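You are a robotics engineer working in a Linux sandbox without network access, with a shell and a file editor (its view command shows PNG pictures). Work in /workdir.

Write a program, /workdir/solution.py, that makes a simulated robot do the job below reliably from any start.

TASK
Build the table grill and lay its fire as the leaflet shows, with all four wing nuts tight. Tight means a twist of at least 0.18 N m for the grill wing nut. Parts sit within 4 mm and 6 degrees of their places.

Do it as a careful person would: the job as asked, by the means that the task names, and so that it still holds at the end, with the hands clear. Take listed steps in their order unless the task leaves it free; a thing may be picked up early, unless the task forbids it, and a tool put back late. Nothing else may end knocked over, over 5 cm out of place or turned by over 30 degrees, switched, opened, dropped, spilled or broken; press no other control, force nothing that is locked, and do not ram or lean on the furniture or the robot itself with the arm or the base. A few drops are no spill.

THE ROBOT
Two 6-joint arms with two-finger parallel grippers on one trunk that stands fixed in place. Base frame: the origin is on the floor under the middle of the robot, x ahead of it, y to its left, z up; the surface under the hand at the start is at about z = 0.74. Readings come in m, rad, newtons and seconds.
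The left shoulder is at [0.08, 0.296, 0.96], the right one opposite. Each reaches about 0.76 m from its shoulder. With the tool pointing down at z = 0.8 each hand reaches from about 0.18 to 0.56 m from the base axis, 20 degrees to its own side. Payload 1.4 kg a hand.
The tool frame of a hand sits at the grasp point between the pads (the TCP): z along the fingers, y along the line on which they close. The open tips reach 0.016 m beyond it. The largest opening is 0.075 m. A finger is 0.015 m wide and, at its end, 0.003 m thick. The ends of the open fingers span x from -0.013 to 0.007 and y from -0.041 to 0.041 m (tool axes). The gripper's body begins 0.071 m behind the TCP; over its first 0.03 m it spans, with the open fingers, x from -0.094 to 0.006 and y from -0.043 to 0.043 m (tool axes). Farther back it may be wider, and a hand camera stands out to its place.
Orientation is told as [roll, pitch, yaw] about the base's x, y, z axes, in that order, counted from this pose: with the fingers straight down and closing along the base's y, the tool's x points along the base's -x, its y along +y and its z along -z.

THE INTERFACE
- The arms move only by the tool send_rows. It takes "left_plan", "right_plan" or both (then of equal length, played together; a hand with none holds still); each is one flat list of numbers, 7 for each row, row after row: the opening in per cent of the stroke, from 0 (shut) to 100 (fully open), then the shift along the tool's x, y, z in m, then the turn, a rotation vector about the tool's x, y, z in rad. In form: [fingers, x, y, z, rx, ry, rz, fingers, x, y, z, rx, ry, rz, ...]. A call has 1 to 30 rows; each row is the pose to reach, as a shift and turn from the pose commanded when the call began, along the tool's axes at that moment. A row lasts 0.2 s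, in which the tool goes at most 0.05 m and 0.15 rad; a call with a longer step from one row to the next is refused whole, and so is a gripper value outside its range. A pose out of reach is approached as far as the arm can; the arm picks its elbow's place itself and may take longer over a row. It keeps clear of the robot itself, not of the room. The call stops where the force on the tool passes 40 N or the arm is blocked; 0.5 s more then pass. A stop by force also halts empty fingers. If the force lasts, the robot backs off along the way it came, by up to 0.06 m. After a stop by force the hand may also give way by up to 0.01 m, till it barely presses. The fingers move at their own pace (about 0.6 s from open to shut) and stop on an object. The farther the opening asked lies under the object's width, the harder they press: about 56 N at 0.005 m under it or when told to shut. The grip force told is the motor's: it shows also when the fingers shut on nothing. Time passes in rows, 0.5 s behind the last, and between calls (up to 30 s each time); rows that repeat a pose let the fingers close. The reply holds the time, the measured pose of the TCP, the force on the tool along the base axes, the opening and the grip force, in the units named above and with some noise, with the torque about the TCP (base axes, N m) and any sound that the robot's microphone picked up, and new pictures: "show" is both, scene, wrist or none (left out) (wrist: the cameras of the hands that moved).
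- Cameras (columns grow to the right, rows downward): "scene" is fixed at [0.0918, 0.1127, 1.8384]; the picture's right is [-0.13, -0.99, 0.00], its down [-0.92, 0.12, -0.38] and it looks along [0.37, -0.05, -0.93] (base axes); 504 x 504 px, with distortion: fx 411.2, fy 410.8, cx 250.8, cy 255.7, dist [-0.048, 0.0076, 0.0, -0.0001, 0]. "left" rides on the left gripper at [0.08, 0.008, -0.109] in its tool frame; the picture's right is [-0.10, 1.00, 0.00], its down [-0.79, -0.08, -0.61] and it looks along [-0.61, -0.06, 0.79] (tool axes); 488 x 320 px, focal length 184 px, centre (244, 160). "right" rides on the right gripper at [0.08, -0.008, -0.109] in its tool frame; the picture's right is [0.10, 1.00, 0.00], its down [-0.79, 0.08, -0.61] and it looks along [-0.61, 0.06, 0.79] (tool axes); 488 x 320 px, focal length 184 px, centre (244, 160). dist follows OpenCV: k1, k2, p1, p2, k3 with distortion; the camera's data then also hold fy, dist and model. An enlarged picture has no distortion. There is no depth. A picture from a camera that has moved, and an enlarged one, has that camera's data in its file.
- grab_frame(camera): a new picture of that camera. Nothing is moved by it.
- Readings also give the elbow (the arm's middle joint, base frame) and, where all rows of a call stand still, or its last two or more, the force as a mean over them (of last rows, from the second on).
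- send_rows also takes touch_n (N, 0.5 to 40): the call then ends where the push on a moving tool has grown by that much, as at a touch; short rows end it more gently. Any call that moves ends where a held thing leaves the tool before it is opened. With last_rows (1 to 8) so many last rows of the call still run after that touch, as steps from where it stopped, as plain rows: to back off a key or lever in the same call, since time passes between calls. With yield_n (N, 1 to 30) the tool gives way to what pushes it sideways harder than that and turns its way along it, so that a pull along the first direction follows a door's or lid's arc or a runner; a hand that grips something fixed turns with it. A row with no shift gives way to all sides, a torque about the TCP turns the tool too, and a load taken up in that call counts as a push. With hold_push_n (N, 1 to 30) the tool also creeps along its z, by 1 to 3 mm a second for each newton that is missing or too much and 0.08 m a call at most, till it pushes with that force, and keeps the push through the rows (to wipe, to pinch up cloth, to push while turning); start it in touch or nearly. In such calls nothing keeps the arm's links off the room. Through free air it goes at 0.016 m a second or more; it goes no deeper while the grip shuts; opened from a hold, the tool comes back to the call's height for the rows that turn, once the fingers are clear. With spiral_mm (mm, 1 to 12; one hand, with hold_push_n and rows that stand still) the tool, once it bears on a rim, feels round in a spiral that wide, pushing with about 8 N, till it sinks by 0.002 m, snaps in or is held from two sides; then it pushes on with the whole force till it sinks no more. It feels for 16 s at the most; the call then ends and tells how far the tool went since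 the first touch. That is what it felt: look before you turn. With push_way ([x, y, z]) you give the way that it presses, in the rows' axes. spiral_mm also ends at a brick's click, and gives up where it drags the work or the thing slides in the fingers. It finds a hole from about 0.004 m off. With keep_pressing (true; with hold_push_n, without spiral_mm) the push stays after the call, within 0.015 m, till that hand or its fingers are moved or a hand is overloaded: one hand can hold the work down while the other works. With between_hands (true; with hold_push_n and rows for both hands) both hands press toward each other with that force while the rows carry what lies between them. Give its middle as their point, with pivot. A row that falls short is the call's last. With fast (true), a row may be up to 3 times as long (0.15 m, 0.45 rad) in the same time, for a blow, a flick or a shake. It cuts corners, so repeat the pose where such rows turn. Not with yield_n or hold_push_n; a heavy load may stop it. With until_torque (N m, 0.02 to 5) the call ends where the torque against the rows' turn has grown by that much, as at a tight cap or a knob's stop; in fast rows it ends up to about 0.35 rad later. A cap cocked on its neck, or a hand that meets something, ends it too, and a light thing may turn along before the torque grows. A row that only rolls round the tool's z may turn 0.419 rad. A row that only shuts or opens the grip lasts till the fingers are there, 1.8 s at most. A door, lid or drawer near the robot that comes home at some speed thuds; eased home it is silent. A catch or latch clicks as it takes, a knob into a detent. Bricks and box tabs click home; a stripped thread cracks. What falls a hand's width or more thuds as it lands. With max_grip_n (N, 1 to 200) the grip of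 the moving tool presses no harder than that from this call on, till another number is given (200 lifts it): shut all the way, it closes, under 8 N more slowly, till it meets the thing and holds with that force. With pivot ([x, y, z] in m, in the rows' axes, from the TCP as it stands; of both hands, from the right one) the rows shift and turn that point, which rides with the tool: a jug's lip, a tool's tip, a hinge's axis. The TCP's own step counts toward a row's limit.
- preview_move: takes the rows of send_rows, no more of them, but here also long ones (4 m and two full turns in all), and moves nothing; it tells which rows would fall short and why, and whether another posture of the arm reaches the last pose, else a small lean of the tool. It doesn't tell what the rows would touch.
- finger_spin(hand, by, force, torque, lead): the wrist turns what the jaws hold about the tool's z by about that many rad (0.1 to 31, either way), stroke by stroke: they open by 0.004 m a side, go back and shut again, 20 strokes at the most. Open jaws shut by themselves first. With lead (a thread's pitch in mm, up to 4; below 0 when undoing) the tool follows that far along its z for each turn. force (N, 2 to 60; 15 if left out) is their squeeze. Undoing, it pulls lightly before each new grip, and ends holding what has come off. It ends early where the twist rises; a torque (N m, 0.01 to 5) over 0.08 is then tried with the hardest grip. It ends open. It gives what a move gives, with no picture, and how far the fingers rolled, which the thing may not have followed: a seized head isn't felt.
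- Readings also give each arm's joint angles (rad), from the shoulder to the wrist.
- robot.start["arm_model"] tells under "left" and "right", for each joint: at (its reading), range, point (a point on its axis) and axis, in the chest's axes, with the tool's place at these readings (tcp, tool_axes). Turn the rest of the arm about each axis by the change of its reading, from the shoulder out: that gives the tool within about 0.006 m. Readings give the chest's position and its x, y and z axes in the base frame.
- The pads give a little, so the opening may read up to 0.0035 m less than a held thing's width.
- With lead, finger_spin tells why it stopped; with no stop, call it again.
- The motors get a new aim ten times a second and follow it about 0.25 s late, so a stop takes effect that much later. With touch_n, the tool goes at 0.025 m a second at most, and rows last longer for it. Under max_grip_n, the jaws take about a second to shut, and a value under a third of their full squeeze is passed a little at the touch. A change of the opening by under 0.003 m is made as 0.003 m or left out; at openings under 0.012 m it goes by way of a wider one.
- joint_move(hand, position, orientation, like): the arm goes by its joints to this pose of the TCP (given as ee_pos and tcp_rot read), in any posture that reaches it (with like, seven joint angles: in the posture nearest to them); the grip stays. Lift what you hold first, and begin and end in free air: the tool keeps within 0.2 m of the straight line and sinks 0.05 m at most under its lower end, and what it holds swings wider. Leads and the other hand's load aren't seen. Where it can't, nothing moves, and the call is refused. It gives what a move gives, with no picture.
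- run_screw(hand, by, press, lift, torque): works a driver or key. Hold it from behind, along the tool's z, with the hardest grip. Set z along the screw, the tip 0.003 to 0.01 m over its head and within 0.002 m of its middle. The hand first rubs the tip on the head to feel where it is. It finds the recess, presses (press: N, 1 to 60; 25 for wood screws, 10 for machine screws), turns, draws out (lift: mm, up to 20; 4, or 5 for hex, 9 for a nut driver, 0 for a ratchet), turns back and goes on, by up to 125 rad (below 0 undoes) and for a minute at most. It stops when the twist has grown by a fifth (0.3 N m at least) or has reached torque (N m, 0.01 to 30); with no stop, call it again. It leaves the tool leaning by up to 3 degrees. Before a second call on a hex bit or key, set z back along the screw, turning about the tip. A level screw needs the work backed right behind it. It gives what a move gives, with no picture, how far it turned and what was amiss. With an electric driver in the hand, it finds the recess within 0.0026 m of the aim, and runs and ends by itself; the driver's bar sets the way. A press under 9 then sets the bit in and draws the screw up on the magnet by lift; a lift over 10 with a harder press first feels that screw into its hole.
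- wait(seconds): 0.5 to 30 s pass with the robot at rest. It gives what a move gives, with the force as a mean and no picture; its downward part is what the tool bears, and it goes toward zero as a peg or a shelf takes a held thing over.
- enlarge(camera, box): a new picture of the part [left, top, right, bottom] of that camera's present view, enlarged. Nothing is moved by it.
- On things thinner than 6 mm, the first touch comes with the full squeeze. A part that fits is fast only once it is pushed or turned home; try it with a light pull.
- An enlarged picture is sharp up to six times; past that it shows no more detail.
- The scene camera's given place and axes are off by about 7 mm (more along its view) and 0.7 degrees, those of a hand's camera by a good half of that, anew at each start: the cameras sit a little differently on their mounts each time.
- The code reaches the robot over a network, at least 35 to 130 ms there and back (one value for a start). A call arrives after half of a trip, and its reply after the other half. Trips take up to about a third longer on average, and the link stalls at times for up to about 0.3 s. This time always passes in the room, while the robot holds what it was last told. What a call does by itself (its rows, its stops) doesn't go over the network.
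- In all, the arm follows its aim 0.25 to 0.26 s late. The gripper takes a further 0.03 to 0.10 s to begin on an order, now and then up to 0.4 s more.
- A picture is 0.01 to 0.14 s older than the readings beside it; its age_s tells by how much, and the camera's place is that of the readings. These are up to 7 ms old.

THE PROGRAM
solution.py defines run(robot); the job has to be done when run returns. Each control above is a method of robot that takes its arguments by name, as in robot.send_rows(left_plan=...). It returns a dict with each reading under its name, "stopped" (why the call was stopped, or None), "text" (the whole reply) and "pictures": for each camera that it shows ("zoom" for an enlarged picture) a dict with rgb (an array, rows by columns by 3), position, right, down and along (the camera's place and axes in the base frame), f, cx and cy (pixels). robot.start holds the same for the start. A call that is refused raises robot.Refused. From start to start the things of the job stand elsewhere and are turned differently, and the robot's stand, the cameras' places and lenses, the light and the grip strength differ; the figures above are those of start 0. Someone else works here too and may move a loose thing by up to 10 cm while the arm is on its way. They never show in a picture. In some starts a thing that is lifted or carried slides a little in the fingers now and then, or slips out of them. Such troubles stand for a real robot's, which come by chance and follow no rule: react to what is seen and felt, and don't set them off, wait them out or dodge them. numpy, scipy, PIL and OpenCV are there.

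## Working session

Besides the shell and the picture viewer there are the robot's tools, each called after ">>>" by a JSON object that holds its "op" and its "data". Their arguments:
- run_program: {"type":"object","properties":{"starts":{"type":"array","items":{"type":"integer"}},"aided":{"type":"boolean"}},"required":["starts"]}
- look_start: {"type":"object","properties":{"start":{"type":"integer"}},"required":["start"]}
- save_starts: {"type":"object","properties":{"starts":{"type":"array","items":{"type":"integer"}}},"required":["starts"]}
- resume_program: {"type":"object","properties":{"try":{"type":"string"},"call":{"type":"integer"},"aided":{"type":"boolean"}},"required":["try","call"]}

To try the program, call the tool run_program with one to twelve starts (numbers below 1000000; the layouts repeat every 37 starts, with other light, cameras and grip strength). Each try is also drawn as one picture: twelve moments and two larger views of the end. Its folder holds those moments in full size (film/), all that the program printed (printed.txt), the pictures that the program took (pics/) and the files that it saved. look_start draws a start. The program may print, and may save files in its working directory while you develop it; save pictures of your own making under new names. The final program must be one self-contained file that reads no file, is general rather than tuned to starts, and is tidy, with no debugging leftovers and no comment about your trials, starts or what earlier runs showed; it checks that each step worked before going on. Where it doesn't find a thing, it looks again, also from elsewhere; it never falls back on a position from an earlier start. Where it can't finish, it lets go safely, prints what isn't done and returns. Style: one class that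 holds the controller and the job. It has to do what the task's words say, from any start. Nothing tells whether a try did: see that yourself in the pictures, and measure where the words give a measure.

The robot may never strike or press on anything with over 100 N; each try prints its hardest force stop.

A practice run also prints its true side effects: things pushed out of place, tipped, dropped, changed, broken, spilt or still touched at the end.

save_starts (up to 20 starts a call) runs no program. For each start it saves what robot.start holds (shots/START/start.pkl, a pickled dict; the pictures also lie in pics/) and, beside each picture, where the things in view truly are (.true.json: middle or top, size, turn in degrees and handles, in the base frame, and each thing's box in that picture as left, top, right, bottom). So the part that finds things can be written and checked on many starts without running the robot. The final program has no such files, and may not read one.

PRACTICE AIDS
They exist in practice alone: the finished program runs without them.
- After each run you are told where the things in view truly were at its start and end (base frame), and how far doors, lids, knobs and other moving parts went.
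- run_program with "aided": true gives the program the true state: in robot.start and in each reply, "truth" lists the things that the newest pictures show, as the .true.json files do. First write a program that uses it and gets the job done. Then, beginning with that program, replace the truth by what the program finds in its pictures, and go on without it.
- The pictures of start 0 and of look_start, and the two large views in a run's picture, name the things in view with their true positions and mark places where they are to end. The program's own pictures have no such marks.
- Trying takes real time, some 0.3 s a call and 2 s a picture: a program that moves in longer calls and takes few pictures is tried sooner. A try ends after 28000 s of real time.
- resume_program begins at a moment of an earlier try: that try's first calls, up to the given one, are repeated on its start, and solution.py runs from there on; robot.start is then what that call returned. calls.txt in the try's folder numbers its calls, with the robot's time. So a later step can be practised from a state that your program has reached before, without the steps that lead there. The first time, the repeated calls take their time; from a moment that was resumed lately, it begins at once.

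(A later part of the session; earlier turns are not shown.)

View /workdir/v/b.jpg

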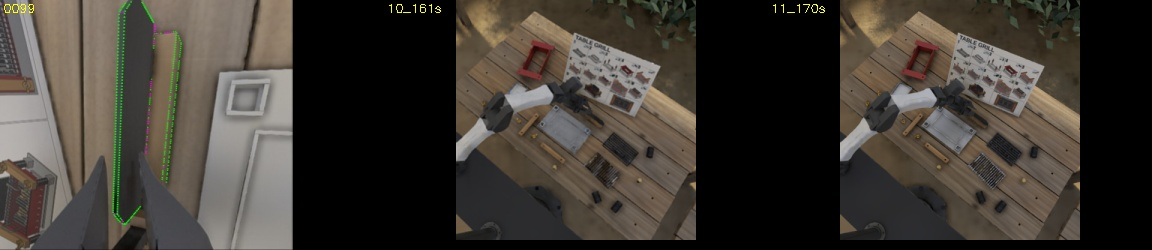

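```bash
cd /workdir; ls; wc -l src/*.py
```

```text
C.sh
L.sh
__pycache__
b1.py
b2.py
b3.py
b4.py
b5.py
b6.py
b7.py
bench.py
cal0.pkl
cal2.pkl
cal4.pkl
cal5.pkl
cand
closeups.py
cu.pkl
dev.py
dev2.py
ed.py
geo.py
kin.py
lay
ld.py
lg.sh
lib.py
mk.py
mont.py
parfit.py
parts.py
pics
plan.pkl
runs
shots
solution.py
src
start0
t1.py
t10.py
t11.py
t12.py
t13.py
t14.py
t15.py
t16.py
t17.py
t18.py
t19.py
t2.py
t20.py
t21.py
t22.py
t23.py
t24.py
t25.py
t26.py
t27.py
t28.py
t29.py
t3.py
t30.py
t31.py
t32.py
t33.py
t4.py
t5.py
t6.py
t7.py
t8.py
t9.py
v
viz.py
   190 src/1_geometry.py
   126 src/2_parts.py
   303 src/3_vision.py
   177 src/4_arm.py
   398 src/5_job.py
   171 src/6_find.py
   192 src/7_plan.py
   475 src/8_work.py
   126 src/dev_base.py
     5 src/dev_cal.py
     4 src/dev_show.py
    23 src/dev_x1.py
    19 src/dev_x2.py
     3 src/dev_x3.py
    20 src/dev_x4.py
    18 src/dev_x5.py
    15 src/dev_x6.py
    27 src/dev_x7.py
     3 src/dev_x8.py
    12 src/dev_x9.py
  2307 total
```

```bash
cd /workdir; cat src/1_geometry.py src/2_parts.py
```

```text
"""Builds the table grill and lays its fire.

Every part has a small solid model. The cameras find the parts by fitting the models' edges, and one Kalman
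filter holds the parts' poses together with the errors of the arms and the cameras. Each part is then taken
with a grip that is free of collisions at both ends, steered over its seat by sight, set in and checked.
"""
from contextlib import suppress
from functools import cache
from itertools import islice, product
from types import SimpleNamespace as Bag

import cv2
import numpy as np
from scipy.linalg import block_diag
from scipy.spatial import ConvexHull
from scipy.spatial.transform import Rotation

MM = 0.001
PI = np.pi
TABLE = 0.74
UP = np.array([0.0, 0.0, 1.0])


# ---------------------------------------------------------------- poses

def pose(position=(0, 0, 0), turn=(0, 0, 0)):
    """A 4x4 pose from a position and a rotation vector or matrix."""
    T = np.eye(4)
    turn = np.asarray(turn, float)
    T[:3, :3] = turn if turn.ndim == 2 else cv2.Rodrigues(turn)[0]
    T[:3, 3] = position
    return T


def flat(x, y, z, yaw=0.0):
    return pose((x, y, z), (0, 0, yaw))


def inv(T):
    return pose(-T[:3, :3].T @ T[:3, 3], T[:3, :3].T)


def apply(T, points):
    return np.asarray(points, float) @ T[:3, :3].T + T[:3, 3]


def rotvec(T):
    return Rotation.from_matrix(T[:3, :3]).as_rotvec()


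def step(v):
    """The pose of a shift and turn given as six numbers."""
    return pose(v[:3], v[3:])


def unstep(T):
    return np.r_[T[:3, 3], rotvec(T)]


def carry(T):
    """The 6x6 matrix that turns a small step of a frame at T into the same step of the outer frame."""
    R = T[:3, :3]
    return np.block([[R, np.cross(T[:3, 3], R.T).T], [np.zeros((3, 3)), R]])


def raised(T, height):
    return flat(0, 0, height) @ T


def yaw_of(T):
    return float(np.arctan2(T[1, 0], T[0, 0]))


def wrap(angle, period=2 * PI):
    return (angle + period / 2) % period - period / 2


def norm(v):
    return np.linalg.norm(v, axis=-1)


def spread_of(shift, turn):
    """Six standard deviations from shifts in mm and turns in mrad, each one number or three."""
    return np.r_[np.broadcast_to(shift, 3), np.broadcast_to(turn, 3)] * MM


# ---------------------------------------------------------------- solids

def prism(outline, low, high, axis=2):
    """Corners (mm) of a convex outline drawn out along an axis."""
    outline = np.asarray(outline, float)
    return np.vstack([np.insert(outline, axis, end, axis=1) for end in (low, high)])


def block(x, y, z):
    """Corners of a box; a single number stands for the span from minus to plus that."""
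    x, y, z = [(-s, s) if np.isscalar(s) else s for s in (x, y, z)]
    return prism([(a, b) for a in x for b in y], *z)


def ring(radius, centre=(0, 0), sides=16):
    angles = np.arange(sides) * 2 * PI / sides
    return np.c_[np.cos(angles), np.sin(angles)] * radius + centre


def mirrored(solids, *axes):
    for axis in axes:
        solids = solids + [s * np.where(np.arange(3) == axis, -1, 1) for s in solids]
    return solids


def walls(half_x, half_y, thick, z, centre=(0, 0)):
    """Four walls round a rectangle with these inner half sizes."""
    sides = mirrored([block((half_x, half_x + thick), half_y + thick, z)], 0)
    sides += mirrored([block(half_x, (half_y, half_y + thick), z)], 1)
    return [s + (*centre, 0) for s in sides]


def depth_in(planes, points):
    """How deep each point lies in a union of convex solids (negative outside)."""
    return -(np.tensordot(points, planes[..., :3], (1, 2)) + planes[..., 3]).max(2).min(1)


def shape(solids, holes=(), spacing=1.5):
    """Half-spaces, points along the real edges and inner points of a union of convex solids.

    A hole is (x, y, z, radius): a circle drawn on a face that looks up.
    """
    faces, edges = [], []
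    for corners in solids:
        hull = ConvexHull(corners * MM)
        faces.append(np.unique(hull.equations.round(7), axis=0))
        for i, neighbours in enumerate(hull.neighbors):
            for k, j in enumerate(neighbours):
                first, second = hull.equations[i, :3], hull.equations[j, :3]
                if i < j and first @ second < 0.9999:
                    edges.append((*hull.points[np.delete(hull.simplices[i], k)], first, second))
    most = max(len(f) for f in faces)
    planes = np.array([f[np.arange(most) % len(f)] for f in faces])
    solid_edges = len(edges)
    for x, y, z, radius in holes:
        rim = np.insert(ring(radius, (x, y)), 2, z, axis=1) * MM
        for a, b in zip(rim, np.roll(rim, 1, 0)):
            inward = np.array([x, y, z]) * MM - (a + b) / 2
            edges.append((a, b, UP, inward / norm(inward)))
    start, end, first, second = np.array(edges).transpose(1, 0, 2)
    length = norm(end - start)
    count = np.maximum(1, (length / (spacing * MM)).round()).astype(int)
    edge = np.repeat(np.arange(len(edges)), count)
    along = np.concatenate([(np.arange(n) + 0.5) / n for n in count])
    points = start[edge] + along[:, None] * (end - start)[edge]
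    tangent, first, second = ((end - start) / length[:, None])[edge], first[edge], second[edge]
    # Where solids adjoin, an edge that has matter on half or all of its round is a seam.
    side = np.cross(tangent, first)
    filled = sum(depth_in(planes, points + 0.0002 * (np.cos(a) * first + np.sin(a) * side)) > 0
                 for a in (np.arange(8) + 0.5) * PI / 4)
    soft = (first * second).sum(1) > 0.8
    alone = depth_in(planes, points + 0.0002 * (first + second)) < 0
    keep = (edge >= solid_edges) | (alone & (soft | (filled != 4)))
    corners = np.vstack(solids) * MM
    low, high = corners.min(0), corners.max(0)
    inner = np.random.default_rng(0).uniform(low, high, (3000, 3))
    inner = inner[depth_in(planes, inner) > 0]
    cloud = points[np.unique((points / 0.003).round(), axis=0, return_index=True)[1]]
    return Bag(planes=planes, points=points[keep], tangent=tangent[keep], first=first[keep], second=second[keep],
               soft=soft[keep], span=(length / count)[edge][keep], low=low, high=high, cloud=cloud,
               solids=[s * MM for s in solids], box=block(*zip(low, high)), inner=inner[:40])


def clearance(body, points, far=0.03):
    """How far the nearest of the points (in the body's frame) lies outside the body, at most far."""
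    near = points[((points > body.low - far) & (points < body.high + far)).all(1)]
    return min(far, -depth_in(body.planes, near).max()) if len(near) else far


def hidden(body, eye, points, margin=-0.00015):
    """Which points the body, grown by the margin, hides from the eye (all in its frame)."""
    rays = (points - eye).astype(np.float32)
    result = np.zeros(len(points), bool)
    with np.errstate(divide="ignore", invalid="ignore"):
        ends = np.sort([(body.low - 0.004 - eye) / rays, (body.high + 0.004 - eye) / rays], axis=0)
        near = np.flatnonzero(ends[0].max(1) < np.minimum(ends[1].min(1), 1))
        if not len(near):
            return result
        rate = np.tensordot(body.planes[..., :3].astype(np.float32), rays[near], (2, 1))
        meet = (margin - body.planes[..., 3] - body.planes[..., :3] @ eye)[..., None].astype(np.float32) / rate
    enter = np.where(rate < 0, meet, 0).max(1)
    leave = np.where(rate >= 0, meet, 1).min(1)
    result[near] = (enter < np.minimum(leave, 1)).any(0)
    return result
# ---------------------------------------------------------------- the parts (mm, origin at the middle of the foot)

CORNERS = [(100, 55), (100, -55), (-100, 55), (-100, -55)]
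PLATE = ([block(120, 75, (2, 6))] + walls(76.8, 41.8, 2.4, (6, 10.2))
         + mirrored(walls(8.6, 8.6, 2.7, (6, 24), CORNERS[0]), 0, 1))
PAN_RIMS = [[(70 + r, 0), *ring(r, (70, 35), 12)[:4], (0, 35 + r)] for r in (5, 3.5)]
PAN = [block(73.5, 38.5, (0, 2))] + mirrored(
    [prism([rim[k + i] for rim in PAN_RIMS for i in (0, 1)], 0, 16) for k in range(5)], 0, 1)
LEG = [block(8, 8, (0, 62)), np.r_[prism(ring(3), 62, 89), prism(ring(2), 89, 90)]]
STUD_TIP = (0, 0, 0.088)
POCKETS = mirrored([block((31.5, 34.5), (50, 54), (20, 45)), block((55.5, 58.5), (50, 54), (20, 45)),
                    block((31.5, 58.5), (54, 57), (20, 45))], 0)
BOWL = (walls(82, 47, 3, (0, 45)) + mirrored([block(82, (39, 47), (0, 3))], 1)
        + mirrored([block((85, 115), 68, (42, 45))], 0) + POCKETS)
HANDLE = [block(11, 70, (0, 14))]
NUT = [prism(ring(8), 0, 10)] + mirrored([prism([(5, 1), (8, 1), (17, 8), (17, 18), (9, 18), (5, 10)], -2, 2, 1)], 0)
GRATE = (mirrored([block((76, 80), 45.5, (0, 5))], 0) + mirrored([block(76, (41.5, 45.5), (0, 5))], 1)
         + [block(76, (y - 3.4, y + 3.4), (0, 5)) for y in range(-33, 34, 11)]
         + mirrored([block((x - 1.25, x + 1.25), (12, 28.4), (5, 15)) for x in (17.2, 34.8, 69.5)], 0, 1))
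LOG = [prism(ring(16, (0, 13.86), 6), -25, 25, 1)]
LIGHTER = [np.r_[prism(ring(9, sides=24), 2.4, 27.6), prism(ring(8, sides=24), 0, 30)]]
RACK = ([prism(ring(1.5, (k * 9.8, 6.3), 12), -49.5, 49.5, 1) for k in range(-8, 9)]
        + mirrored([block(80, (42.4, 45.6), (0, 4.6))], 1)
        + mirrored([prism(ring(2.5, (68.4, 34.3), 12), -19, 19, 1)], 0)
        + mirrored([prism(ring(2.5, (68.4, 22), 12), 6.3, 31.3)], 0, 1))
SHIELD = ([prism([(s * x, z) for s in (1, -1) for x, z in ((70, 20), (70, 62), (55, 78))], -1.5, 1.5, 1)]
          + mirrored([block((35, 55), 1.5, (0, 20))], 0))
LEG_STAND = [block(88, 17.5, (0, 24))]
SHIELD_STAND = [block(65, 17.5, (0, 24))]
LEAFLET = [prism([(15 * k + x, 25.6 * k + z) for k in (strip, strip + 1) for x, z in ((0, 2), (3, 0))], -209, 209, 1)
           for strip in range(10)]
TRUNK = [block((60, 166), 430, (z, z + 12)) for z in range(800, 872, 12)]

# Colours as log(R/G), log(G/B), log(G), less those of the table top: the mean, then the scatter.
STEEL = (-0.16, -0.23, 0.35), (0.06, 0.1, 0.7)
IRON = (-0.14, -0.23, -1.0), (0.08, 0.12, 0.6)
PAPER = (-0.14, -0.14, 0.5), (0.1, 0.14, 0.8)
RED = (0.7, -0.08, -0.85), (0.3, 0.18, 0.8)
BEECH = (0.09, 0.15, 0.0), (0.055, 0.085, 0.65)
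WOOL = (0.03, 0.27, 0.07), (0.055, 0.11, 0.65)
BRASS = (0.13, 0.6, -0.15), (0.13, 0.28, 0.8)


def kind(solids, colour, period=PI, holes=(), spacing=1.5, bars=None, load=None, **more):
    """A kind of thing; it looks the same when turned by the period about its z. A stand is known by its load.

    Bars is a box that holds a row of like edges, which count less since one is easily taken for the next.
    """
    body = looks = shape(solids, holes, spacing)
    if bars is not None:
        body.span[((body.points > bars.min(0) * MM) & (body.points < bars.max(0) * MM)).all(1)] *= 0.15
    if load:
        loaded = [solid + place for place in load[2] for solid in load[1]]
        looks, inner = shape(solids + loaded), shape(loaded).inner
        looks.inner = inner[inner[:, 2] > body.high[2]]
    handling = {"play": 1.2, "push": 9, "squeeze": 200, "lean": 0, "presses": [], **more}
    return Bag(body=body, looks=looks, colour=np.array(colour), period=period, load=load, **handling)


# Seats are places on the foot plate. Lead is how far over its seat a part first meets what guides it, play how
# well it is lined up there, and push how much deeper it is then aimed. Presses are points to draw it along by.
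# A grip is the point between the pads, the angle of the line they close on, the width there and a cost.
KINDS = {
    "trunk": kind(TRUNK, IRON, spacing=8),
    "plate": kind(PLATE, STEEL),
    "leaflet": kind(LEAFLET, PAPER, 2 * PI, spacing=4),
    "leg stand": kind(LEG_STAND, IRON, load=("leg", LEG, [(x, 0, 4) for x in (-66, -22, 22, 66)])),
    "shield stand": kind(SHIELD_STAND, IRON, load=("shield", SHIELD, [(0, 0, 4)])),
    "pan": kind(PAN, STEEL, seats=[(0, 0, 6)], lead=4.2, presses=[(x, 0, 2) for x in (0, 30, -30)],
                grips=[(x, y, 12, PI / 2, 1.5, abs(x) / 60) for x in (0, 30, -30, 55, -55) for y in (39.25, -39.25)]
                + [(x, 0, 12, 0, 1.5, 1) for x in (74.25, -74.25)]),
    "leg": kind(LEG, IRON, PI / 2, seats=[(*corner, 6) for corner in CORNERS], lead=18, play=0.6,
                presses=[(0, 0, 40)],
                grips=[(0, 0, z, angle, 16, abs(z - 44) / 40) for angle in (0, PI / 2) for z in (44, 53)]),
    "bowl": kind(BOWL, RED, 2 * PI, [(*corner, 45, 4) for corner in CORNERS], seats=[(0, 0, 26)], lead=28, push=20,
                 lean=3, presses=[(x, y, 45) for x in (95, -95) for y in (0, 35, -35)],
                 grips=[(x, y, 28, PI / 2, 3, abs(x) / 30) for x in (0, 18, -18, 40, -40, 65, -65)
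                        for y in (48.5, -48.5)]),
    "handle": kind(HANDLE, BEECH, PI, [(0, y, 14, 3.8) for y in (55, -55)], seats=[(100, 0, 71), (-100, 0, 71)],
                   lead=25, play=0.9, presses=[(0, y, 14) for y in (0, 30, -30)],
                   grips=[(0, y, 9, 0, 22, abs(y) / 40) for y in (0, 22, -22)]),
    "nut": kind(NUT, BRASS, PI, [(0, 0, 10, 3.3)], 1.0, seats=[(*corner, 85) for corner in CORNERS], lead=11, play=0.6,
                presses=[(0, 0, 10)], grips=[(0, 0, 8, PI / 2, 16, 0), (0, 0, 12, 0, 34, 0.8)]),
    "grate": kind(GRATE, IRON, bars=block(75, 43, (-1, 5.1)), seats=[(0, 0, 29)], lead=42, play=0.9, push=6,
                  presses=[(x, y, 5) for x in (0, 52, -52) for y in (0, 36, -36)],
                  grips=[(x, y, 12.3, 0, 37, abs(x) / 25) for x in (0, 52.15, -52.15) for y in (18, -18)]),
    "log": kind(LOG, IRON, seats=[(x, 0, 34) for x in (0, 52, -52)], lead=10, squeeze=25,
                presses=[(0, y, 27.7) for y in (0, 12, -12)], grips=[(0, 0, 15, PI / 2, 50, 0), (0, 0, 13, 0, 32, 2)]),
    "lighter": kind(LIGHTER, WOOL, PI / 12, spacing=1.0, seats=[(26, 0, 34), (-26, 0, 34)], lead=20, squeeze=20,
                    presses=[(0, 0, 30)], grips=[(0, 0, 24, angle, 18, 0) for angle in np.arange(12) * PI / 12]),
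    "rack": kind(RACK, STEEL, seats=[(0, 0, 66.2)], lead=5, presses=[(x, 0, 7.8) for x in (0, 29.4, -29.4)],
                 grips=[(x, y, 18, *way) for x in (68.4, -68.4)
                        for y, *way in ((0, PI / 2, 49, 0), (22, 0, 5, 0.5), (-22, 0, 5, 0.5))]),
    "shield": kind(SHIELD, IRON, seats=[(0, 52, 51)], lead=20, play=0.6, lean=4,
                   grips=[(x, 0, 62, PI / 2, 3, abs(x) / 40) for x in (0, 25, -25, 48, -48)]),
}
ORDER = ["pan", "leg", "bowl", "handle", "nut", "grate", "log", "lighter", "rack", "shield"]
THREAD = 0.006  # how far over its seat a nut meets the thread, whose pitch is 1 mm
TURNS = 38  # rad from there till it is tight
NUT_GRIP = (0, 0, 0.0105)
TIGHT = 0.38  # N m as read, with the wrist's friction


def turns_of(name, place):
    """A pose in all the turns about its z that come to the same for a kind of part; a nut may have any."""
    period = PI / 12 if name == "nut" else KINDS[name].period
    return [place @ flat(0, 0, 0, turn) for turn in np.arange(0, 6.2, period)]


@cache
def rests_of(name):
    """The different poses in which a kind of part can lie on the table, the upright one first."""
    body = KINDS[name].body
    centre = body.cloud.mean(0)
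    hull = ConvexHull(np.vstack(body.solids))
    ways = np.random.default_rng(0).normal(size=(2000, 3))
    depths = -(hull.equations[:, :3] @ centre + hull.equations[:, 3])
    shares = np.bincount((ways @ hull.equations[:, :3].T / depths).argmax(1), minlength=len(depths)) / len(ways)
    found = {}
    for face, depth, share in zip(hull.equations, depths, shares):
        found.setdefault(round(depth / 0.001), [0, face, depth])[0] += share
    rests = [] if name == "shield" else [np.eye(4)]
    for share, face, depth in sorted(found.values(), key=lambda rest: -rest[0])[:3]:
        if share > 0.12 and abs(depth - centre[2]) > 0.001:
            rests.append(pose(UP * depth, Rotation.align_vectors([-UP], [face[:3]])[0].as_matrix()) @ pose(-centre))
    return rests
```

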